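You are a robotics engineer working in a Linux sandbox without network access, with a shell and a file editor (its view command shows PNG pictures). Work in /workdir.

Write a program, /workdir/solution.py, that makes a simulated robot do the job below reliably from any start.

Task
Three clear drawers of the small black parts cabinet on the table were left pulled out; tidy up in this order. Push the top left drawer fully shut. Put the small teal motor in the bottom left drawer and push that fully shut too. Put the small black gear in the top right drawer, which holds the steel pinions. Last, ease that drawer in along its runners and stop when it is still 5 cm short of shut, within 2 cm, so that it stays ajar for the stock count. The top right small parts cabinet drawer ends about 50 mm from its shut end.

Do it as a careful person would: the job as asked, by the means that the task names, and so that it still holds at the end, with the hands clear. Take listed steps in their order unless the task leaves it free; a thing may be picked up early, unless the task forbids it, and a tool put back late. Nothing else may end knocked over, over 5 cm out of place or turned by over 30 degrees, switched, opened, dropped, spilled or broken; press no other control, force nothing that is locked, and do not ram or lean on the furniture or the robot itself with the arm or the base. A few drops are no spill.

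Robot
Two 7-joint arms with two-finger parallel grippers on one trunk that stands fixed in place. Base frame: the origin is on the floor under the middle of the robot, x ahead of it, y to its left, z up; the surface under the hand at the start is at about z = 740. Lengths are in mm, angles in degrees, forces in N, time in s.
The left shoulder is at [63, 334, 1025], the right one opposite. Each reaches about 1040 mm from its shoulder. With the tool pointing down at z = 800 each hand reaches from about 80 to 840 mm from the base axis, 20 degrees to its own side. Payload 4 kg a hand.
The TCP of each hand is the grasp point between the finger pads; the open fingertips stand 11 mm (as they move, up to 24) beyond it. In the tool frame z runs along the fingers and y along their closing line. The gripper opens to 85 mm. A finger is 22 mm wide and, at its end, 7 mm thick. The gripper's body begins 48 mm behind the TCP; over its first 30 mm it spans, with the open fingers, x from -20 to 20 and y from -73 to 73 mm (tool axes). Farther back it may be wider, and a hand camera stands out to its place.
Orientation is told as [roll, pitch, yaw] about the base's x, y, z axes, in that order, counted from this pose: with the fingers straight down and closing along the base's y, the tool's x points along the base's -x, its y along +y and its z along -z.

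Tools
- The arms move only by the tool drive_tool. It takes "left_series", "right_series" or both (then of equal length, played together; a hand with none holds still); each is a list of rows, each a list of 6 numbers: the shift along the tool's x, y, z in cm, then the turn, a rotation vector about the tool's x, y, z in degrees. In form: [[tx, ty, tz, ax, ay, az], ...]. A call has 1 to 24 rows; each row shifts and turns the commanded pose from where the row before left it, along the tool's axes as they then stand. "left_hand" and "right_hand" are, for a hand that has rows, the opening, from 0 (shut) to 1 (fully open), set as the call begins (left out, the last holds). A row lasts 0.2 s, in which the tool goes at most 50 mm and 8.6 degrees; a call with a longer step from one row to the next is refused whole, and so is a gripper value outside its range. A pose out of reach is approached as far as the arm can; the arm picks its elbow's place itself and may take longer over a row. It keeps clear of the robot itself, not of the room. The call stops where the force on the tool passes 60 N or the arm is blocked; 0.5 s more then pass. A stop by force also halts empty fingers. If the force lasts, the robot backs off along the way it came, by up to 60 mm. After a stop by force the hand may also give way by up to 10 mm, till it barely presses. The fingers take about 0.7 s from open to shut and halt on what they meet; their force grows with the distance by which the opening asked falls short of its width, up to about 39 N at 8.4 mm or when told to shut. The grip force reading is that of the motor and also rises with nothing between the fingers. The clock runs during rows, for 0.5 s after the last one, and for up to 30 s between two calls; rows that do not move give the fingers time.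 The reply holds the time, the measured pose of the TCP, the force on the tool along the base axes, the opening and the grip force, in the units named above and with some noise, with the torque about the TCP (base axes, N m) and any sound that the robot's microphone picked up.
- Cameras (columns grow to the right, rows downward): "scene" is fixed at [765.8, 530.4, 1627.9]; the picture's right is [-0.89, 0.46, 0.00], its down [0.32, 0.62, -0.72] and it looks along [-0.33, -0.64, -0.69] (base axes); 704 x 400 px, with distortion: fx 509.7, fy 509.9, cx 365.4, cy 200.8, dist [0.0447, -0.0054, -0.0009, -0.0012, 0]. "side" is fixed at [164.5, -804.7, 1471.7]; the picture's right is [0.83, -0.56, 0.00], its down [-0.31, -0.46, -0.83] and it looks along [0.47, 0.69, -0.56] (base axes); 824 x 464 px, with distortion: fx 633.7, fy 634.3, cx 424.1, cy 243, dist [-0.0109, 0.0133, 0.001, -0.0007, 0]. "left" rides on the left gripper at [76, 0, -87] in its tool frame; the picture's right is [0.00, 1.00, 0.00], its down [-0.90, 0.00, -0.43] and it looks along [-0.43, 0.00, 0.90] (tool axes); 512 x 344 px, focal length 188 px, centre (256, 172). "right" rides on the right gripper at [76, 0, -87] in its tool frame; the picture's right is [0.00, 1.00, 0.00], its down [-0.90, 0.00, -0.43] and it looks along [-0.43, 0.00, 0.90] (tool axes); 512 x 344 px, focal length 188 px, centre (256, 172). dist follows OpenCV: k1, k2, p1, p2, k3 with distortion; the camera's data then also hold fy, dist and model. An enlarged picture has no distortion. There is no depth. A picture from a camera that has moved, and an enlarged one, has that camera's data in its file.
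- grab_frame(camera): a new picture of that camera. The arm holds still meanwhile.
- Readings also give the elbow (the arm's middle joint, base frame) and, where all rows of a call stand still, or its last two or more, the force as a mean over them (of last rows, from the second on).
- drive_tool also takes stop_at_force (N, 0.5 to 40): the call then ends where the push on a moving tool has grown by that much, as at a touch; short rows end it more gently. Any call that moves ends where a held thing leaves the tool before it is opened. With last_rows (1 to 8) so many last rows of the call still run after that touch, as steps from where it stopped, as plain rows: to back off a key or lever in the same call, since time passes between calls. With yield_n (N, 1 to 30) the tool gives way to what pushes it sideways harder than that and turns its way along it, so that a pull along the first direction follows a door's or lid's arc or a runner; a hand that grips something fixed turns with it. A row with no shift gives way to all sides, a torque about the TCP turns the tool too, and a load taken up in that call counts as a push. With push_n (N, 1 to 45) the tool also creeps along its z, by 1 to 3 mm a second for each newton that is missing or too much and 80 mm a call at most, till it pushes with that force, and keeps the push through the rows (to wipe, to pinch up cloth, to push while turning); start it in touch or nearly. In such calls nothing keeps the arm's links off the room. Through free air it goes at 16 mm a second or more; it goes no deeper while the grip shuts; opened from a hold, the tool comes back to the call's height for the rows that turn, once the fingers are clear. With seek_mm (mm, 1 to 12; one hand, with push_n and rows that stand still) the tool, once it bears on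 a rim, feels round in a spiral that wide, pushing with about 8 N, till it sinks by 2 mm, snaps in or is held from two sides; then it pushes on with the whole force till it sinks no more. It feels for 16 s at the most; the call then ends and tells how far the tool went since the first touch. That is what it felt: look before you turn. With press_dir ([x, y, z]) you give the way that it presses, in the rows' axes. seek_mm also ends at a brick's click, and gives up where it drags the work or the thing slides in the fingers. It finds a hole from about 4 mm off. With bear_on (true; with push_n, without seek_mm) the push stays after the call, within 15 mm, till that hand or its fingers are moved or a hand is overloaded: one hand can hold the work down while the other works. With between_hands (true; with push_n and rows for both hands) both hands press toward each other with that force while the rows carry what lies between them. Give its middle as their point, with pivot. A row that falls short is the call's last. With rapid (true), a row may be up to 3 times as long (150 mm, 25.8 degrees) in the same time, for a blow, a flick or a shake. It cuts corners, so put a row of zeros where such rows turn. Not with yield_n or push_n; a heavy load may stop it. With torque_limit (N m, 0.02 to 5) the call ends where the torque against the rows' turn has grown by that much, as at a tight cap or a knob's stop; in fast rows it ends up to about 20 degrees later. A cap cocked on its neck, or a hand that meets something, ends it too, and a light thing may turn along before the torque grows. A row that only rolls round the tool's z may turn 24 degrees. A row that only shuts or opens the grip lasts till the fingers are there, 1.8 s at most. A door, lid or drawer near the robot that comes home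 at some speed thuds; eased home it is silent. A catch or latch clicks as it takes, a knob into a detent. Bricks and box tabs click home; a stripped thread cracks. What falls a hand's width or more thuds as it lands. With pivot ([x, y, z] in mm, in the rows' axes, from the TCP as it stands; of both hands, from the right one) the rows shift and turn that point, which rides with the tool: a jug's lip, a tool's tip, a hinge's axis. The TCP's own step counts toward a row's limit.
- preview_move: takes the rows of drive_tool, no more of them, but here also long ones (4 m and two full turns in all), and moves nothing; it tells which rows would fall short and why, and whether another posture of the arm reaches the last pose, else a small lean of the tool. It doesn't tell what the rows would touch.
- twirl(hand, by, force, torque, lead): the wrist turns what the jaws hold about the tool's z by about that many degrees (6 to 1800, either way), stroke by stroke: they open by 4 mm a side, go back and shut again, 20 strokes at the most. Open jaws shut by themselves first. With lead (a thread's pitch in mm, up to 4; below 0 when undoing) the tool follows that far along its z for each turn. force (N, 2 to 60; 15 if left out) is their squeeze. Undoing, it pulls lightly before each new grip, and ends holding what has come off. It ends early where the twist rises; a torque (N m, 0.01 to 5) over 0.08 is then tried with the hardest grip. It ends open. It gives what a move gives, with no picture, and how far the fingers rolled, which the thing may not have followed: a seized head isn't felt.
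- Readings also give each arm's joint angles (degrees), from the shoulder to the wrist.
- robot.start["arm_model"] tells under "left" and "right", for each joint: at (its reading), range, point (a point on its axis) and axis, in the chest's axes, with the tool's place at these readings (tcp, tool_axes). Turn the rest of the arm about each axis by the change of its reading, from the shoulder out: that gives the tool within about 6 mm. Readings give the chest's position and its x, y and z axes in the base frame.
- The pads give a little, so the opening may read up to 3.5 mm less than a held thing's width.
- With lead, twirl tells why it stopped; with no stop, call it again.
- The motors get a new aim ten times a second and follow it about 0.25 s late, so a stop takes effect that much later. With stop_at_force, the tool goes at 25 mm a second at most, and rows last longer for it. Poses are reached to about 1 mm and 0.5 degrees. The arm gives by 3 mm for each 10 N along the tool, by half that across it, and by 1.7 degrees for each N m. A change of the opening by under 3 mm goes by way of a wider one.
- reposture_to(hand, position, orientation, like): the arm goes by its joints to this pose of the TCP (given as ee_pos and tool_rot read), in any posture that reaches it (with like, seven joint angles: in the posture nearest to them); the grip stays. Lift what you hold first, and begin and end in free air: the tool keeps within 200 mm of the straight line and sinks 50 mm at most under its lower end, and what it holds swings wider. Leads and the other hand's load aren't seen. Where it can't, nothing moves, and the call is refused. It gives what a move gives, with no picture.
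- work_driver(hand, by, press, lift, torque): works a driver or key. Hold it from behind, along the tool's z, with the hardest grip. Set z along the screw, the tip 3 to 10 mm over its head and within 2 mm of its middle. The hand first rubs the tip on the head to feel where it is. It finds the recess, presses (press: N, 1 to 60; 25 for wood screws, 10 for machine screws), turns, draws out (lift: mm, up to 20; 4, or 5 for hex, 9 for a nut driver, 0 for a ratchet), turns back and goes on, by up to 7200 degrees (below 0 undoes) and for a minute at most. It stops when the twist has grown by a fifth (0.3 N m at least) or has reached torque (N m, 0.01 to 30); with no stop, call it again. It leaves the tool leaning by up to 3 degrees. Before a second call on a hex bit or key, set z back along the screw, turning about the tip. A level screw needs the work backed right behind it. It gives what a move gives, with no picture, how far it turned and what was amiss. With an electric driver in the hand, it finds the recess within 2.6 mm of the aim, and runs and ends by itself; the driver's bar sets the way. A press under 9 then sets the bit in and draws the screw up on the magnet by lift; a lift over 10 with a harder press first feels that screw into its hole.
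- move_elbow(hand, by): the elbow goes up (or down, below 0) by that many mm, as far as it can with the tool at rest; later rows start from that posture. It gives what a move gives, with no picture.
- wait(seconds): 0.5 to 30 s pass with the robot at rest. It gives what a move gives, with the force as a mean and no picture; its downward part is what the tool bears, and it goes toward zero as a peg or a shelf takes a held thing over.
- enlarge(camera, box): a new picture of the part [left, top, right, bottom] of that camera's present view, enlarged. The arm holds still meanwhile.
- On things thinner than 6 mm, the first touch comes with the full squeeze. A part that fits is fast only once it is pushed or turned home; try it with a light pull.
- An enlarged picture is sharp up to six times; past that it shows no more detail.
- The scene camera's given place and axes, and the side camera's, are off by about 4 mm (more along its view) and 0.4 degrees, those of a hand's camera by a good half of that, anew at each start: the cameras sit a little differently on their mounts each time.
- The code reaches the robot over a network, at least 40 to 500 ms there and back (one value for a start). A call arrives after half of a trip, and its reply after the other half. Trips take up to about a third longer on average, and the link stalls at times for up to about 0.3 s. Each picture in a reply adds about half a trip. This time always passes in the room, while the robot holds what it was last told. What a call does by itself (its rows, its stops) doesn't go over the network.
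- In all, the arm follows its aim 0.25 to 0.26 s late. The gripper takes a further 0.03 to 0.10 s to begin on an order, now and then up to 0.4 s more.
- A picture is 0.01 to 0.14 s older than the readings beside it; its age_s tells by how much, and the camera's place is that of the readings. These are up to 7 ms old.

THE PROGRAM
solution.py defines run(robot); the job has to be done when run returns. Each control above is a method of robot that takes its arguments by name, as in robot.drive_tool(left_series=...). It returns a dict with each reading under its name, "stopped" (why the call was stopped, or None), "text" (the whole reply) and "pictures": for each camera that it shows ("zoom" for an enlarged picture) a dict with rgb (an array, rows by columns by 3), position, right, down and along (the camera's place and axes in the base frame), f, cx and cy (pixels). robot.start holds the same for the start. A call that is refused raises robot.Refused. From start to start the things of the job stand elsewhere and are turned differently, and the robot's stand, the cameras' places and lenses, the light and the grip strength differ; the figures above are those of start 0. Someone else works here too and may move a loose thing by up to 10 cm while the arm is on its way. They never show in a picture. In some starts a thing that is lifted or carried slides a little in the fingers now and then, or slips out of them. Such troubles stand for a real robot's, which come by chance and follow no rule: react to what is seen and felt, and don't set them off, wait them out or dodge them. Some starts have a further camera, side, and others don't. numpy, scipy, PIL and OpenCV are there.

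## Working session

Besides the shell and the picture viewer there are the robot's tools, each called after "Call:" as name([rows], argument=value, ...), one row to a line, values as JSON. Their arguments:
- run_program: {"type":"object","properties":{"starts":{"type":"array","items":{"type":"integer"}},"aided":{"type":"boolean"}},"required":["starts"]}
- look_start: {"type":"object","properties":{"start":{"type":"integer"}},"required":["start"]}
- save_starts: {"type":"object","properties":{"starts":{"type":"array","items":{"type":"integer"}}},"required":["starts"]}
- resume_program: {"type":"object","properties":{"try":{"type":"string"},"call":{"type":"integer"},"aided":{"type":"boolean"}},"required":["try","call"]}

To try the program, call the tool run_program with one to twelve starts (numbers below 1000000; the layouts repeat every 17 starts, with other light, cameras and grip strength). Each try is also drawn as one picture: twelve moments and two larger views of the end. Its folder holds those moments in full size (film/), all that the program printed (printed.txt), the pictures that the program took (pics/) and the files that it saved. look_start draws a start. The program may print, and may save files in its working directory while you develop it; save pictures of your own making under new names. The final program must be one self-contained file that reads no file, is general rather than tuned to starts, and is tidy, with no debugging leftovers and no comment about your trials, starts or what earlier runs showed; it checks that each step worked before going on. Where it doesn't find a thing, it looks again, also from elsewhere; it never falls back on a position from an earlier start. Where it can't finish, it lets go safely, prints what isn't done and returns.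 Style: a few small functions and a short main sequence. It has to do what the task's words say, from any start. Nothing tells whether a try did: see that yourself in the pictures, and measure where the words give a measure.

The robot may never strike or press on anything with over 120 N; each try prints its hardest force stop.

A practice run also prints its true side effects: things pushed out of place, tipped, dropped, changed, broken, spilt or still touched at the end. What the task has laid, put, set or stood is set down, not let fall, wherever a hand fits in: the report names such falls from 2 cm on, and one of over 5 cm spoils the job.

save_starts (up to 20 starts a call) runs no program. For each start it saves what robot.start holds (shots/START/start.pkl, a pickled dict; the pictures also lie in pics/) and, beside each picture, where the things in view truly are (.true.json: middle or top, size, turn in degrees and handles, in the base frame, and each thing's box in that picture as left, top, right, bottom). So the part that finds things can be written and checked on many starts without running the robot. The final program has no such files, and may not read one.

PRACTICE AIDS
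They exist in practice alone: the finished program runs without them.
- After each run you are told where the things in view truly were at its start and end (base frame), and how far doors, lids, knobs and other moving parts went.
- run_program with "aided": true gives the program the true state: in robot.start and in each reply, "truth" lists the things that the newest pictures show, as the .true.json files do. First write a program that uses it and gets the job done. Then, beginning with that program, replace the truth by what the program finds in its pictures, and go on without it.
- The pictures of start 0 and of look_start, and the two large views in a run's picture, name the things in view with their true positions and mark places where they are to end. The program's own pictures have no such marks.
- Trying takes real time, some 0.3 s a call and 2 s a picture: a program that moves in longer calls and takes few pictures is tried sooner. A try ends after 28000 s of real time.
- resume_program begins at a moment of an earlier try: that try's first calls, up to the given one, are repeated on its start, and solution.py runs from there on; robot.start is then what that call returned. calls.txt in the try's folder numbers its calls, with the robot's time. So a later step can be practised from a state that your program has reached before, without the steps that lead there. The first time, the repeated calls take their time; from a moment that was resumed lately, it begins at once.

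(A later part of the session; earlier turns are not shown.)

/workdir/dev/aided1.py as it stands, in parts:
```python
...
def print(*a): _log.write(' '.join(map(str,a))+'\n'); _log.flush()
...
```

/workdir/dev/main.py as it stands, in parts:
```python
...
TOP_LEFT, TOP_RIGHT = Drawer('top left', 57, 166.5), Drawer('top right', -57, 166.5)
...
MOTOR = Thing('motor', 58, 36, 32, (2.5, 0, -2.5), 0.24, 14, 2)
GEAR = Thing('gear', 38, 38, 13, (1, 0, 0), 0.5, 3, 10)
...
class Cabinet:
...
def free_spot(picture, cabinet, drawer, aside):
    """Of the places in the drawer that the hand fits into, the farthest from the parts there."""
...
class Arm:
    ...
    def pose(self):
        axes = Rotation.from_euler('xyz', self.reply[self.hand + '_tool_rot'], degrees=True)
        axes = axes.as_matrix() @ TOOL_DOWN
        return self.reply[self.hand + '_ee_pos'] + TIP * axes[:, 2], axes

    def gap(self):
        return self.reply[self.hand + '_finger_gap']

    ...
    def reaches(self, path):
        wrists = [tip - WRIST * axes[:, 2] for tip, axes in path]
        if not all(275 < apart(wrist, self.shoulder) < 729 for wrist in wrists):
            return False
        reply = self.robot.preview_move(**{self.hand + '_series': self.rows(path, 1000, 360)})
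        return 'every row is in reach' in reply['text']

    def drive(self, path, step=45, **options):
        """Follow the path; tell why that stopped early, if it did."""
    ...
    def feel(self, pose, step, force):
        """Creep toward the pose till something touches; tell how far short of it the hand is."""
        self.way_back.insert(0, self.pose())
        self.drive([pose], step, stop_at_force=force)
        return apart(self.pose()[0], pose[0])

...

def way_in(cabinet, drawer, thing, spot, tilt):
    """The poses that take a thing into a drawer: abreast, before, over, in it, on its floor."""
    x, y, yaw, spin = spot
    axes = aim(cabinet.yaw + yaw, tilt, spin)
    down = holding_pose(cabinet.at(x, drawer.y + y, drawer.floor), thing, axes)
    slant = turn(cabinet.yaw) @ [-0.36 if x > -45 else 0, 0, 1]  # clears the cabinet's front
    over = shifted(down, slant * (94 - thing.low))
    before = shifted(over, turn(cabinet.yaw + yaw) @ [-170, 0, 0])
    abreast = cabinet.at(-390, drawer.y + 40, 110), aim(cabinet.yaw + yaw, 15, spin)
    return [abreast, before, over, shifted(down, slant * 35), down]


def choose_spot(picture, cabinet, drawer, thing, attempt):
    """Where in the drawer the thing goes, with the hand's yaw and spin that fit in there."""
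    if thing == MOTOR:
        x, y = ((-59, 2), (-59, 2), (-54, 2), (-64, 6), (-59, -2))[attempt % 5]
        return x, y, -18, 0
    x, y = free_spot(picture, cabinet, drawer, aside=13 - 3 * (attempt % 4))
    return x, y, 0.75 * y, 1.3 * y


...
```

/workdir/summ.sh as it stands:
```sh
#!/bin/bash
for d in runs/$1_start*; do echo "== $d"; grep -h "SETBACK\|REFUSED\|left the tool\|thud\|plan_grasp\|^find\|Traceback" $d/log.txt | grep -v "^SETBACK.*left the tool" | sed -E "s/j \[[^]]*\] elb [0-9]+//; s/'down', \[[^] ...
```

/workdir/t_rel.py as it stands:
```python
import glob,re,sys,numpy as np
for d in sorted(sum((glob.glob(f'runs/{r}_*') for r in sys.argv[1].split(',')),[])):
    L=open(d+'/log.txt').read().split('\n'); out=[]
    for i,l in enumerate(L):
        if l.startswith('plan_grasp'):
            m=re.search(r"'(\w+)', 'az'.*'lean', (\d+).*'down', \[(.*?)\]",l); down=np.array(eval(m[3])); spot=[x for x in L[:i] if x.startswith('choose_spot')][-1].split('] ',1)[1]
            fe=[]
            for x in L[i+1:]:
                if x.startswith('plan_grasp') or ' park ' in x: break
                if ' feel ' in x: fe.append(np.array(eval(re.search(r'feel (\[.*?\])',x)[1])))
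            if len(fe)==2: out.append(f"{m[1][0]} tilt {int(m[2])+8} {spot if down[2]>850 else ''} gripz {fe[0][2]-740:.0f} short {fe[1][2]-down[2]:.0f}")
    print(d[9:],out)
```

```bash
cd /workdir; cp dev/main_v9.py solution.py; python3 t_rel.py 033; ./summ.sh 033 | grep -v "^find\|^plan"; for s in 2052 2035; do awk '/plan_grasp/{n++} n==2' runs/033_start$s/log.txt | cut -c1-150 | sed -n '1p;7,16p'; done; grep -c . runs/032_start2035/calls.txt; sed -n 118,146p runs/032_start2035/calls.txt | cut -c1-120; ls runs/032_start2035/pics | tail -42 | tr '\n' ' '
```

```text
start2019 ['r tilt 28  gripz 18 short 10', 'r tilt 24 [-19.0, -10.0, -7.5, -13.0] gripz 5 short 15']
start2035 ['l tilt 28  gripz 18 short 9', 'l tilt 42 [-16.0, -13.0, -9.8, -16.9] gripz 10 short 25']
start2052 ['l tilt 28  gripz 18 short 9', 'r tilt 42 [-18.0, -13.0, -9.8, -16.9] gripz 8 short 22']
== runs/033_start2019
SETBACK the gear is not where it was
== runs/033_start2035
== runs/033_start2052
plan_grasp[#117 1.5s] ('right', 'az', 50, 'lean', 34, 'tilt', 15, 'down', [910.8, -46.7, 916.5], 'legs', 5)
  #124 t=236.9 r feel [555.1, 259.6, 748.2] gap 56.3 j [46, 59, -8, 75, 24, 13, -19] elb 1242  
recognise[#126 0.0s] ('gear', 'near', [555.0, 259.0, 740.0], 'YES', [555.5, 259.5, 740.0], 10.0, 1.05, ([557.0, 259.0, 746.0], 88.0, 0))
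  #127 t=238.7 r grip [555.3, 259.7, 748.9] gap 39.8 j [46, 59, -8, 75, 24, 13, -19] elb 1244  
  #128 t=240.4 r go [554.6, 259.8, 827.2] gap 39.8 j [44, 52, -12, 74, 22, 22, -16] elb 1281  
  #129 t=244.6 r go [709.9, -17.9, 1008.1] gap 39.8 j [47, 38, 16, 72, 28, 44, -46] elb 1356  
  #130 t=247.3 r go [878.6, -47.4, 1010.3] gap 39.8 j [30, 60, 8, 26, 20, 61, -25] elb 1235  
  #131 t=249.2 r go [898.3, -46.2, 950.7] gap 39.8 j [29, 65, 9, 26, 20, 56, -26] elb 1200  
  #132 t=251.5 r feel [902.0, -47.7, 938.8] gap 39.8 j [29, 66, 9, 25, 19, 56, -26] elb 1197 stopped in row 8 (right hand): touch 
  #133 t=252.7 r grip [902.2, -50.4, 939.3] gap 46.9 j [29, 66, 9, 25, 20, 56, -27] elb 1194  
  #134 t=254.6 r go [898.6, -43.0, 951.3] gap 47.6 j [29, 66, 8, 24, 19, 57, -26] elb 1201  
plan_grasp[#116 1.2s] ('left', 'az', -8, 'lean', 34, 'tilt', 15, 'down', [910.6, -45.5, 916.5], 'legs', 5)
  #123 t=199.8 l feel [555.4, 259.7, 749.5] gap 56.3 j [9, 42, 2, 132, 2, -28, -3] elb 1339  
recognise[#125 0.0s] ('gear', 'near', [555.0, 260.0, 740.0], 'YES', [557.5, 260.0, 740.0], -6.0, 0.82, ([557.0, 259.0, 746.0], 88.0, 0))
  #126 t=201.2 l grip [555.2, 259.7, 749.5] gap 39.1 j [9, 42, 2, 132, 2, -28, -3] elb 1339  
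  #127 t=202.8 l go [554.6, 260.2, 829.8] gap 39.1 j [9, 28, 1, 130, 3, -13, -3] elb 1398  
  #128 t=206.8 l go [709.8, -15.5, 1006.9] gap 39.1 j [54, 36, 34, 79, -9, 29, -34] elb 1362  
  #129 t=208.7 l go [878.9, -45.2, 1006.8] gap 39.1 j [33, 63, 28, 20, -14, 58, -33] elb 1211  
  #130 t=210.4 l go [897.2, -45.0, 952.6] gap 39.1 j [32, 68, 27, 20, -14, 53, -33] elb 1177  
  #131 t=212.8 l feel [900.4, -46.0, 941.1] gap 39.1 j [32, 69, 27, 19, -14, 53, -34] elb 1171 stopped in row 9 (left hand): touch 
  #132 t=213.7 l grip [899.0, -49.4, 941.0] gap 46.0 j [32, 69, 27, 19, -14, 53, -34] elb 1175  
  #133 t=214.7 l go [898.8, -40.6, 952.5] gap 46.4 j [32, 68, 27, 20, -14, 53, -33] elb 1181  
207
118 196.2 s drive_tool
119 197.6 s drive_tool
120 197.7 s grab_frame
121 197.8 s enlarge
122 198.8 s drive_tool
123 202.2 s drive_tool
124 202.2 s grab_frame
125 202.3 s enlarge
126 203.6 s drive_tool
127 205.9 s drive_tool
128 209.9 s drive_tool
129 211.9 s drive_tool
130 213.5 s drive_tool
131 215.6 s drive_tool
132 217.2 s drive_tool
133 220.0 s drive_tool
134 225.0 s drive_tool
135 228.2 s drive_tool
136 229.2 s drive_tool
137 230.2 s drive_tool
138 233.1 s drive_tool
139 234.3 s drive_tool
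140 238.2 s reposture_to
141 238.3 s preview_move
142 242.4 s drive_tool
143 242.5 s grab_frame
144 242.6 s enlarge
145 244.3 s drive_tool
146 245.1 s drive_tool
178_left.json 178_left.png 179_zoom.json 179_zoom.png 180_zoom.json 180_zoom.png 181_zoom.json 181_zoom.png 182_zoom.json 182_zoom.png 183_zoom.json 183_zoom.png 184_right.json 184_right.png 185_zoom.json 185_zoom.png 186_zoom.json 186_zoom.png 187_zoom.json 187_zoom.png 188_zoom.json 188_zoom.png 189_zoom.json 189_zoom.png 190_zoom.json 190_zoom.png 196_right.json 196_right.png 197_zoom.json 197_zoom.png 200_right.json 200_right.png 201_zoom.json 201_zoom.png 218_right.json 218_right.png 219_zoom.json 219_zoom.png 238_left.json 238_left.png 239_zoom.json 239_zoom.png 
```

```bash
cd /workdir; cat > dev/probe2.py <<'E'


def run(robot):
    hand = 'left' if robot.start['left_finger_gap'] < 60 else 'right'
    arm = Arm(robot, hand)
    cab = Cabinet(np.array([930, 20, 740.0]), 0)
    for x, y, yaw, spin in COMBOS:
        for tilt in range(TILT0, 49, 3):
            *approach, over, inside, down = way_in(cab, TOP_RIGHT, GEAR, (x, y, yaw, spin), tilt)
            if arm.reaches([over, down]): break
        else:
            print(x, y, yaw, spin, 'out of reach'); continue
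        arm.drive([over], step=20)
        s = arm.feel(inside, 4, 3)
        t = arm.feel(down, 2, 2.5) if s < 4 else -1
        print(x, y, yaw, spin, 'tilt', tilt, 'inside', round(s), 'down', round(t), 'dz', round(arm.pose()[0][2] - down[0][2]), 'F', np.round(arm.reply[hand + '_ft_force']).astype(int).tolist(), arm.gap())
        arm.way_back = []
        arm.drive([over], step=12)
TILT0 = 24
COMBOS = [(-17, -13, -9.8, -16.9), (-17, -13, -9.8, -8), (-17, -13, -9.8, 0), (-17, -13, -5, -8), (-17, -13, -14, -16), (-17, -13, -14, -8),
          (-17, -8, -6, -10), (-17, -8, -6, -4), (-17, -8, -3, -4), (-17, -4, -3, -5), (-17, -4, -3, 0), (-17, -4, 0, 0), (-17, 0, 0, 0), (-17, 0, 4, 0), (-17, 0, 4, 5),
          (-8, -13, -9.8, -16.9), (-8, -8, -6, -10), (-8, -4, -3, -5), (-8, 0, 0, 0), (-26, -13, -9.8, -16.9), (-26, -8, -6, -10), (-26, 0, 0, 0)]
E
cat dev/main.py dev/probe2.py > solution.py
```

```text
(no output)
```

Call:
resume_program(try="033_start2052", call=130, aided=true)

```text
start 2052: the program ran to its end; ended at 471 s after 110 calls; force stops 0; side effects: gear is still touched; picture: runs/034_start2052/film.png
truly, at the start (base frame, mm): top left small parts cabinet drawer middle [920.0, 77.0, 925.0], slid to 80.0 (shut 0.0, open 117.0); spare motor middle [455.0, 145.0, 756.0], turned -154.0 degrees; bottom left small parts cabinet drawer inside top [892.0, 77.0, 752.0], turned -90.0 degrees; bottom left small parts cabinet drawer middle [890.0, 77.0, 770.0], slid to 110.0 (shut 0.0, open 117.0); small spur gear middle [557.0, 259.0, 746.0], turned 88.0 degrees; top right small parts cabinet drawer inside top [891.0, -37.0, 906.0], turned -90.0 degrees; top right small parts cabinet drawer middle [890.0, -37.0, 925.0], slid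 to 110.0 (shut 0.0, open 117.0)
truly, at the end (base frame, mm): top left small parts cabinet drawer middle [1000.0, 77.0, 925.0], slid to -0.0 (shut 0.0, open 117.0); spare motor middle [984.0, 80.0, 768.0], turned -109.0 degrees; bottom left small parts cabinet drawer inside top [1002.0, 77.0, 752.0], turned -90.0 degrees; bottom left small parts cabinet drawer middle [1000.0, 77.0, 770.0], slid to -0.0 (shut 0.0, open 117.0); small spur gear middle [872.0, -37.0, 1005.0], turned 38.0 degrees; top right small parts cabinet drawer inside top [899.0, -37.0, 906.0], turned -90.0 degrees; top right small parts cabinet drawer middle [897.0, -37.0, 925.0], slid to 102.8 (shut 0.0, open 117.0); pinion gear middle [850.0, -38.0, 912.0], turned -9.0 degrees; pinion gear middle [853.0, -63.0, 912.0], turned 83.0 degrees; pinion gear middle [884.0, -37.0, 912.0], turned -113.0 degrees; pinion gear middle [855.0, -7.0, 912.0], turned 115.0 degrees; pinion gear middle [880.0, -67.0, 912.0], turned -37.0 degrees; pinion gear middle [885.0, -5.0, 912.0], turned 85.0 degrees; pinion gear middle [912.0, -10.0, 912.0], turned -178.0 degrees; bearing bush middle [983.0, 77.0, 910.0], turned 162.0 degrees; bearing bush middle [955.0, 107.0, 910.0], turned -159.0 degrees
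truly, parts that move: top left small parts cabinet drawer slides from 0 (shut) to 117 (open) mm: 80 at the start, -0 to 80 on the way, -0 at the end; bottom left small parts cabinet drawer slides from 0 (shut) to 117 (open) mm: 110 at the start, -0 to 110 on the way, -0 at the end; top right small parts cabinet drawer slides from 0 (shut) to 117 (open) mm: 110 at the start, 101.9 to 110 on the way, 102.8 at the end; parts scale tare button slides from 0 (shut) to 2 (open) mm: -0 at the start, -0 to -0 on the way, -0 at the end; middle left small parts cabinet drawer slides from 0 (shut) to 117 (open) mm: 0 at the start, 0 to 0 on the way, 0 at the end; middle right small parts cabinet drawer slides from 0 (shut) to 117 (open) mm: 0 at the start, 0 to 0 on the way, 0 at the end
-17 -13 -9.8 -16.9 tilt 42 inside 2 down 23 dz 21 F [0, -1, 1] 39.8
-17 -13 -9.8 -8 tilt 42 inside 1 down 24 dz 23 F [0, 0, 2] 39.8
-17 -13 -9.8 0 tilt 42 inside 2 down 28 dz 26 F [1, 0, 1] 39.8
-17 -13 -5 -8 tilt 39 inside 1 down 22 dz 21 F [1, 1, 1] 39.8
-17 -13 -14 -16 tilt 45 inside 1 down 30 dz 29 F [0, 0, -1] 39.8
-17 -13 -14 -8 tilt 45 inside 1 down 27 dz 25 F [0, -1, 0] 39.8
-17 -8 -6 -10 tilt 39 inside 1 down 21 dz 20 F [0, -1, 2] 39.8
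-17 -8 -6 -4 tilt 39 inside 2 down 24 dz 23 F [0, 0, 1] 39.8
-17 -8 -3 -4 tilt 39 inside 2 down 25 dz 23 F [1, 0, 0] 39.8
-17 -4 -3 -5 tilt 39 inside 2 down 23 dz 22 F [0, 0, 1] 39.8
-17 -4 -3 0 tilt 39 inside 1 down 26 dz 25 F [1, 1, 0] 39.8
-17 -4 0 0 tilt 39 inside 0 down 27 dz 25 F [0, 0, 1] 39.8
-17 0 0 0 tilt 39 inside 2 down 24 dz 23 F [0, 1, 2] 39.8
-17 0 4 0 tilt 39 inside 1 down 26 dz 25 F [-1, 0, 1] 39.8
-17 0 4 5 tilt 39 inside 1 down 29 dz 27 F [0, 1, 0] 39.8
-8 -13 -9.8 -16.9 tilt 42 inside 0 down 19 dz 18 F [1, -1, 1] 39.8
-8 -8 -6 -10 tilt 42 inside 1 down 22 dz 21 F [0, -1, 0] 39.8
-8 -4 -3 -5 tilt 42 inside 1 down 25 dz 23 F [1, 2, 1] 39.8
-8 0 0 0 tilt 39 inside 1 down 25 dz 23 F [0, -1, 0] 39.8
-26 -13 -9.8 -16.9 tilt 39 inside 1 down 18 dz 17 F [0, -2, 0] 39.8
-26 -8 -6 -10 tilt 39 inside 2 down 21 dz 20 F [0, 0, 0] 39.8
-26 0 0 0 tilt 36 inside 1 down 23 dz 22 F [1, 0, 0] 39.8
```

```bash
cd /workdir; sed -i '/^TILT0/,$d' dev/probe2.py; cat >> dev/probe2.py <<'E'
TILT0 = 33
COMBOS = [(-19, y, -9.8, -16.9) for y in (-19, -16, -13, -10, -7)] + [(-19, y, -5, -25) for y in (-16, -12, -8, -4, 0)] + [(-19, y, 0, -25) for y in (-10, -6, -2, 2)] + [(-19, y, -5, -35) for y in (-12, -8, -4, 0)] + [(-19, y, 0, -35) for y in (-8, -4, 0, 4)] + [(-19, y, -5, 20) for y in (-14, -10, -6)]
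E
cat dev/main.py dev/probe2.py > solution.py
```

```text
(no output)
```

Call:
resume_program(try="033_start2052", call=130, aided=true)

```text
start 2052: the program ran to its end; ended at 490 s after 125 calls; force stops 0; side effects: gear is still touched; picture: runs/035_start2052/film.png
truly, at the start (base frame, mm): top left small parts cabinet drawer middle [920.0, 77.0, 925.0], slid to 80.0 (shut 0.0, open 117.0); spare motor middle [455.0, 145.0, 756.0], turned -154.0 degrees; bottom left small parts cabinet drawer inside top [892.0, 77.0, 752.0], turned -90.0 degrees; bottom left small parts cabinet drawer middle [890.0, 77.0, 770.0], slid to 110.0 (shut 0.0, open 117.0); small spur gear middle [557.0, 259.0, 746.0], turned 88.0 degrees; top right small parts cabinet drawer inside top [891.0, -37.0, 906.0], turned -90.0 degrees; top right small parts cabinet drawer middle [890.0, -37.0, 925.0], slid to 110.0 (shut 0.0, open 117.0)
truly, at the end (base frame, mm): top left small parts cabinet drawer middle [1000.0, 77.0, 925.0], slid to -0.0 (shut 0.0, open 117.0); spare motor middle [984.0, 80.0, 768.0], turned -109.0 degrees; bottom left small parts cabinet drawer middle [1000.0, 77.0, 770.0], slid to -0.0 (shut 0.0, open 117.0); small spur gear middle [878.0, -45.0, 1004.0], turned 16.0 degrees; top right small parts cabinet drawer inside top [886.0, -37.0, 906.0], turned -90.0 degrees; top right small parts cabinet drawer middle [885.0, -37.0, 925.0], slid to 115.0 (shut 0.0, open 117.0); pinion gear middle [873.0, -37.0, 912.0], turned -113.0 degrees; pinion gear middle [839.0, -38.0, 912.0], turned -9.0 degrees; pinion gear middle [869.0, -67.0, 912.0], turned -37.0 degrees; pinion gear middle [874.0, -5.0, 912.0], turned 85.0 degrees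; pinion gear middle [844.0, -7.0, 912.0], turned 115.0 degrees; pinion gear middle [901.0, -10.0, 912.0], turned -178.0 degrees; bearing bush middle [956.0, 80.0, 910.0], turned -134.0 degrees; bearing bush middle [983.0, 77.0, 910.0], turned 162.0 degrees; bearing bush middle [955.0, 107.0, 910.0], turned -159.0 degrees; middle right small parts cabinet drawer middle [1000.0, -37.0, 847.0], slid to 0.0 (shut 0.0, open 117.0)
truly, parts that move: top left small parts cabinet drawer slides from 0 (shut) to 117 (open) mm: 80 at the start, -0 to 80 on the way, -0 at the end; bottom left small parts cabinet drawer slides from 0 (shut) to 117 (open) mm: 110 at the start, -0 to 110 on the way, -0 at the end; top right small parts cabinet drawer slides from 0 (shut) to 117 (open) mm: 110 at the start, 105.6 to 116.4 on the way, 115 at the end; middle right small parts cabinet drawer slides from 0 (shut) to 117 (open) mm: 0 at the start, 0 to 0 on the way, 0 at the end
-19 -19 -9.8 -16.9 tilt 42 inside 3 down 21 dz 19 F [1, 0, 0] 39.8
-19 -16 -9.8 -16.9 tilt 42 inside 1 down 19 dz 18 F [1, 0, 1] 39.8
-19 -13 -9.8 -16.9 tilt 42 inside 1 down 21 dz 20 F [-1, -2, 0] 39.8
-19 -10 -9.8 -16.9 tilt 42 inside 3 down 25 dz 24 F [-1, -1, -1] 39.8
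-19 -7 -9.8 -16.9 tilt 42 inside 1 down 31 dz 29 F [0, -2, 0] 39.8
-19 -16 -5 -25 tilt 39 inside 1 down 16 dz 14 F [0, 0, 0] 39.8
-19 -12 -5 -25 tilt 39 inside 2 down 14 dz 13 F [0, 0, 2] 39.8
-19 -8 -5 -25 tilt 39 inside 2 down 16 dz 15 F [0, -2, 0] 39.8
-19 -4 -5 -25 tilt 39 inside 2 down 24 dz 22 F [0, -3, 0] 39.8
-19 0 -5 -25 tilt 39 inside 1 down 31 dz 29 F [0, -1, 0] 39.8
-19 -10 0 -25 tilt 39 inside 3 down 14 dz 13 F [0, 1, 1] 39.8
-19 -6 0 -25 tilt 39 inside 2 down 16 dz 15 F [0, 0, 1] 39.8
-19 -2 0 -25 tilt 39 inside 1 down 19 dz 18 F [0, -2, 0] 39.8
-19 2 0 -25 tilt 39 inside 1 down 27 dz 26 F [0, -2, 0] 39.8
-19 -12 -5 -35 tilt 39 inside 2 down 27 dz 26 F [0, 0, 0] 39.8
-19 -8 -5 -35 tilt 39 inside 1 down 22 dz 21 F [0, 0, 0] 39.8
-19 -4 -5 -35 tilt 39 inside 1 down 29 dz 27 F [0, -1, 0] 39.8
-19 0 -5 -35 tilt 39 inside 2 down 33 dz 31 F [0, 0, 1] 39.8
-19 -8 0 -35 tilt 39 inside 1 down 26 dz 24 F [0, 0, 0] 39.8
-19 -4 0 -35 tilt 39 inside 1 down 20 dz 19 F [0, 0, 0] 39.8
-19 0 0 -35 tilt 39 inside 1 down 29 dz 27 F [0, -1, 0] 39.8
-19 4 0 -35 tilt 39 inside 1 down 33 dz 31 F [0, -2, 1] 39.8
-19 -14 -5 20 tilt 39 inside 1 down 37 dz 35 F [0, 0, 0] 39.8
-19 -10 -5 20 tilt 39 inside 2 down 31 dz 29 F [0, 1, 0] 39.8
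-19 -6 -5 20 tilt 39 inside 1 down 26 dz 24 F [0, 2, 0] 39.8
```

```bash
cd /workdir; awk '/plan_grasp/{n++} n==3' runs/033_start2019/log.txt | cut -c1-110 | sed -n '1p;9,14p'; cat > dev/probe3.py <<'E'


def run(robot):
    hand = 'left' if robot.start['left_finger_gap'] < 60 else 'right'
    arm = Arm(robot, hand)
    cab = Cabinet(np.array([880, -230, 740.0]), 0)
    for tilt, yaw, spin in COMBOS:
        out = []
        for y in (-16, -13, -10):
            *approach, over, inside, down = way_in(cab, TOP_RIGHT, GEAR, (-19, y, yaw, spin), tilt)
            arm.drive([over], step=20)
            s = arm.feel(inside, 4, 3)
            t = arm.feel(down, 2, 2.5) if s < 4 else -1
            out.append(round(arm.pose()[0][2] - down[0][2]))
            arm.way_back = []
            arm.drive([over], step=12)
        print(tilt, yaw, spin, out, arm.gap())
COMBOS = [(24, -9.8, -16.9), (24, -5, -25), (30, -9.8, -16.9), (30, -8, -20), (30, -5, -25), (33, -9.8, -16.9), (33, -7, -21.6), (33, -5, -25), (36, -6, -23), (39, -5, -25), (42, -5, -25), (45, -5, -25), (45, -9.8, -25), (42, -9.8, -25)]
E
cat dev/main.py dev/probe3.py > solution.py
```

```text
plan_grasp[#145 0.1s] ('right', 'az', 1, 'lean', 16, 'tilt', 15, 'down', [859.8, -297.9, 913.9], 'legs', 5)
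  #155 t=269.9 r grip [558.8, -38.9, 745.5] gap 39.3 j [34, 47, -2, 96, 24, 26, -55] elb 1312  
  #156 t=271.7 r go [559.2, -37.9, 825.4] gap 39.3 j [31, 39, -7, 92, 22, 37, -52] elb 1356  
  #157 t=275.7 r go [657.6, -275.1, 1005.1] gap 39.3 j [0, 25, -14, 84, 18, 50, -15] elb 1404  
  #158 t=277.8 r go [827.5, -297.4, 1005.7] gap 39.3 j [1, 50, -13, 38, 17, 69, -5] elb 1295  
  #159 t=279.8 r go [847.3, -297.5, 949.3] gap 39.3 j [1, 55, -12, 39, 17, 63, -5] elb 1267  
  #160 t=283.3 r feel [855.9, -297.8, 928.7] gap 39.3 j [1, 57, -12, 37, 17, 63, -5] elb 1253 stopped in row 1
```

Call:
resume_program(try="033_start2019", call=158, aided=true)

```text
start 2019: the program ran to its end; ended at 734 s after 167 calls; force stops 0; side effects: small spur gear was let fall 5 cm into its place; picture: runs/036_start2019/film.png
truly, at the start (base frame, mm): top left small parts cabinet drawer middle [870.0, -173.0, 925.0], slid to 80.0 (shut 0.0, open 117.0); spare motor middle [379.0, -121.0, 756.0], turned -69.0 degrees; bottom left small parts cabinet drawer inside top [841.0, -173.0, 752.0], turned -90.0 degrees; bottom left small parts cabinet drawer middle [840.0, -173.0, 770.0], slid to 110.0 (shut 0.0, open 117.0); small spur gear middle [498.0, -46.0, 746.0], turned 32.0 degrees; top right small parts cabinet drawer inside top [841.0, -287.0, 906.0], turned -90.0 degrees; top right small parts cabinet drawer middle [840.0, -287.0, 925.0], slid to 110.0 (shut 0.0, open 117.0); nylon spacer middle [595.0, 140.0, 749.0], turned -90.0 degrees; screw tub middle [630.0, -50.0, 758.0], turned -80.0 degrees
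truly, at the end (base frame, mm): top left small parts cabinet drawer middle [950.0, -173.0, 925.0], slid to -0.0 (shut 0.0, open 117.0); spare motor middle [928.0, -172.0, 768.0], turned -109.0 degrees; bottom left small parts cabinet drawer middle [950.0, -173.0, 770.0], slid to -0.0 (shut 0.0, open 117.0); small spur gear middle [897.0, -258.0, 926.0], turned -103.0 degrees; top right small parts cabinet drawer inside top [841.0, -287.0, 906.0], turned -90.0 degrees; top right small parts cabinet drawer middle [839.0, -287.0, 925.0], slid to 110.8 (shut 0.0, open 117.0); pinion gear middle [827.0, -287.0, 912.0], turned -113.0 degrees; pinion gear middle [794.0, -288.0, 912.0], turned -9.0 degrees; pinion gear middle [796.0, -313.0, 912.0], turned 83.0 degrees; pinion gear middle [822.0, -318.0, 912.0], turned -38.0 degrees; pinion gear middle [798.0, -257.0, 912.0], turned 115.0 degrees; pinion gear middle [828.0, -255.0, 912.0], turned 85.0 degrees; pinion gear middle [856.0, -260.0, 912.0], turned -178.0 degrees; bearing bush middle [904.0, -206.0, 910.0], turned -62.0 degrees; bearing bush middle [906.0, -170.0, 910.0], turned -134.0 degrees; bearing bush middle [938.0, -202.0, 910.0], turned -58.0 degrees
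truly, parts that move: top left small parts cabinet drawer slides from 0 (shut) to 117 (open) mm: 80 at the start, -0 to 80 on the way, -0 at the end; bottom left small parts cabinet drawer slides from 0 (shut) to 117 (open) mm: 110 at the start, -0 to 110 on the way, -0 at the end; top right small parts cabinet drawer slides from 0 (shut) to 117 (open) mm: 110 at the start, 102.9 to 115 on the way, 110.8 at the end; parts scale tare button slides from 0 (shut) to 2 (open) mm: -0 at the start, -0 to -0 on the way, -0 at the end; middle left small parts cabinet drawer slides from 0 (shut) to 117 (open) mm: 0 at the start, 0 to 0 on the way, 0 at the end; middle right small parts cabinet drawer slides from 0 (shut) to 117 (open) mm: 0 at the start, 0 to 0 on the way, 0 at the end
24 -9.8 -16.9 [17, 14, 14] 39.1
24 -5 -25 [14, 13, 11] 39.1
30 -9.8 -16.9 [16, 15, 14] 39.1
30 -8 -20 [16, 19, 20] 38.9
30 -5 -25 [20, 62, 0] 0.0
33 -9.8 -16.9 [3, 2, 4] 0.0
33 -7 -21.6 [6, 1, 2] 0.0
33 -5 -25 [6, 1, 1] 0.0
36 -6 -23 [3, 3, 4] 0.0
39 -5 -25 [6, 3, 6] 0.0
42 -5 -25 [15, 12, 10] 0.0
45 -5 -25 [8, 10, 16] 0.0
45 -9.8 -25 [15, 19, 22] 0.0
42 -9.8 -25 [13, 16, 18] 0.0
```

```bash
cd /workdir; awk '/plan_grasp/{n++} n==2' runs/030_start219/log.txt | cut -c1-90 | sed -n '12p'; sed -i 's/^COMBOS.*/COMBOS = [(30, -9.8, -16.9), (30, -8, -20), (30, -5, -25), (33, -9.8, -16.9), (33, -7, -21.6), (33, -5, -25), (36, -6, -23), (39, -5, -25), (42, -5, -25), (45, -5, -25), (42, -9.8, -25), (24, -9.8, -16.9), (24, -7, -21.6), (24, -5, -25)]/' dev/probe3.py; cat dev/main.py dev/probe3.py > solution.py
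```

```text
  #129 t=227.6 r go [828.2, -300.3, 1006.9] gap 39.6 j [9, 50, 15, 37, -8, 70, 6] elb 1293
```

Call:
resume_program(try="030_start219", call=129, aided=true)

```text
start 219: the program ran to its end; ended at 663 s after 168 calls; force stops 0; side effects: small spur gear was let fall 5 cm into its place; picture: runs/037_start219/film.png
truly, at the start (base frame, mm): top left small parts cabinet drawer middle [870.0, -173.0, 925.0], slid to 80.0 (shut 0.0, open 117.0); spare motor middle [375.0, -40.0, 756.0], turned 71.0 degrees; bottom left small parts cabinet drawer inside top [841.0, -173.0, 752.0], turned -90.0 degrees; bottom left small parts cabinet drawer middle [840.0, -173.0, 770.0], slid to 110.0 (shut 0.0, open 117.0); small spur gear middle [528.0, -104.0, 746.0], turned 25.0 degrees; top right small parts cabinet drawer middle [840.0, -287.0, 925.0], slid to 110.0 (shut 0.0, open 117.0)
truly, at the end (base frame, mm): top left small parts cabinet drawer middle [950.0, -173.0, 925.0], slid to -0.0 (shut 0.0, open 117.0); spare motor middle [932.0, -174.0, 768.0], turned 71.0 degrees; bottom left small parts cabinet drawer inside top [951.0, -173.0, 752.0], turned -90.0 degrees; bottom left small parts cabinet drawer middle [950.0, -173.0, 770.0], slid to -0.0 (shut 0.0, open 117.0); small spur gear middle [881.0, -301.0, 913.0], turned 5.0 degrees; top right small parts cabinet drawer inside top [844.0, -287.0, 906.0], turned -90.0 degrees; top right small parts cabinet drawer middle [842.0, -287.0, 925.0], slid to 107.5 (shut 0.0, open 117.0); pinion gear middle [829.0, -287.0, 912.0], turned -115.0 degrees; pinion gear middle [796.0, -288.0, 912.0], turned -9.0 degrees; pinion gear middle [825.0, -318.0, 912.0], turned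 -37.0 degrees; pinion gear middle [801.0, -257.0, 912.0], turned 115.0 degrees; pinion gear middle [831.0, -255.0, 912.0], turned 85.0 degrees; pinion gear middle [858.0, -260.0, 912.0], turned -178.0 degrees; bearing bush middle [938.0, -202.0, 910.0], turned -58.0 degrees; middle right small parts cabinet drawer middle [950.0, -287.0, 847.0], slid to 0.0 (shut 0.0, open 117.0); middle left small parts cabinet drawer middle [950.0, -173.0, 847.0], slid to 0.0 (shut 0.0, open 117.0)
truly, parts that move: top left small parts cabinet drawer slides from 0 (shut) to 117 (open) mm: 80 at the start, -0 to 80 on the way, -0 at the end; bottom left small parts cabinet drawer slides from 0 (shut) to 117 (open) mm: 110 at the start, -0 to 110.4 on the way, -0 at the end; top right small parts cabinet drawer slides from 0 (shut) to 117 (open) mm: 110 at the start, 103.7 to 113.7 on the way, 107.5 at the end; parts scale tare button slides from 0 (shut) to 2 (open) mm: -0 at the start, -0 to -0 on the way, -0 at the end; middle left small parts cabinet drawer slides from 0 (shut) to 117 (open) mm: 0 at the start, 0 to 0 on the way, 0 at the end; bottom right small parts cabinet drawer slides from 0 (shut) to 117 (open) mm: 0 at the start, 0 to 0 on the way, 0 at the end; middle right small parts cabinet drawer slides from 0 (shut) to 117 (open) mm: 0 at the start, 0 to 0 on the way, 0 at the end
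30 -9.8 -16.9 [17, 14, 14] 39.6
30 -8 -20 [15, 13, 13] 39.3
30 -5 -25 [15, 11, 18] 38.9
33 -9.8 -16.9 [16, 15, 18] 38.9
33 -7 -21.6 [16, 18, 18] 38.9
33 -5 -25 [14, 18, 18] 38.9
36 -6 -23 [16, 21, 21] 38.9
39 -5 -25 [15, 10, 8] 0.1
42 -5 -25 [12, 13, 11] 0.1
45 -5 -25 [17, 18, 18] 0.1
42 -9.8 -25 [15, 16, 18] 0.1
24 -9.8 -16.9 [11, 9, 9] 0.1
24 -7 -21.6 [9, 8, 7] 0.1
24 -5 -25 [7, 6, 5] 0.1
```

```bash
cd /workdir; cat > /tmp/e.py <<'E'
s=open('dev/main.py').read()
def r(a,b):
    global s
    assert s.count(a)==1,(a,s.count(a)); s=s.replace(a,b)
r('''def way_in(cabinet''','''def slot_angles(thing, y, tilt):
    """The yaw and spin at which the hand, which is wider than a drawer, gets deepest into it."""
    if thing == MOTOR:
        return -18, 0
    return y * np.interp(tilt, (33, 39), (0.75, 0.4)), y * np.interp(tilt, (33, 39), (1.3, 1.9))


def way_in(cabinet''')
r('''    x, y, yaw, spin = spot
''','''    x, y = spot
    yaw, spin = slot_angles(thing, y, tilt)
''')
r('''    """Where in the drawer the thing goes, with the hand's yaw and spin that fit in there."""
    if thing == MOTOR:
        x, y = ((-59, 2), (-59, 2), (-54, 2), (-64, 6), (-59, -2))[attempt % 5]
        return x, y, -18, 0
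    x, y = free_spot(picture, cabinet, drawer, aside=13 - 3 * (attempt % 4))
    return x, y, 0.75 * y, 1.3 * y
''','''    """Where in the drawer the thing goes; a little elsewhere when that has not worked."""
    if thing == MOTOR:
        return ((-59, 2), (-59, 2), (-54, 2), (-64, 6), (-59, -2))[attempt % 5]
    return free_spot(picture, cabinet, drawer, aside=13 - 3 * (attempt % 4))
''')
open('dev/main.py','w').write(s)
E
python3 /tmp/e.py; awk 'length>100' dev/main.py; cat dev/main.py dev/harness.py > solution.py; python3 -c "print([s%17 for s in (2052,2035,2018,148,199,165,182,216)])"
```

```text
[12, 12, 12, 12, 12, 12, 12, 12]
```

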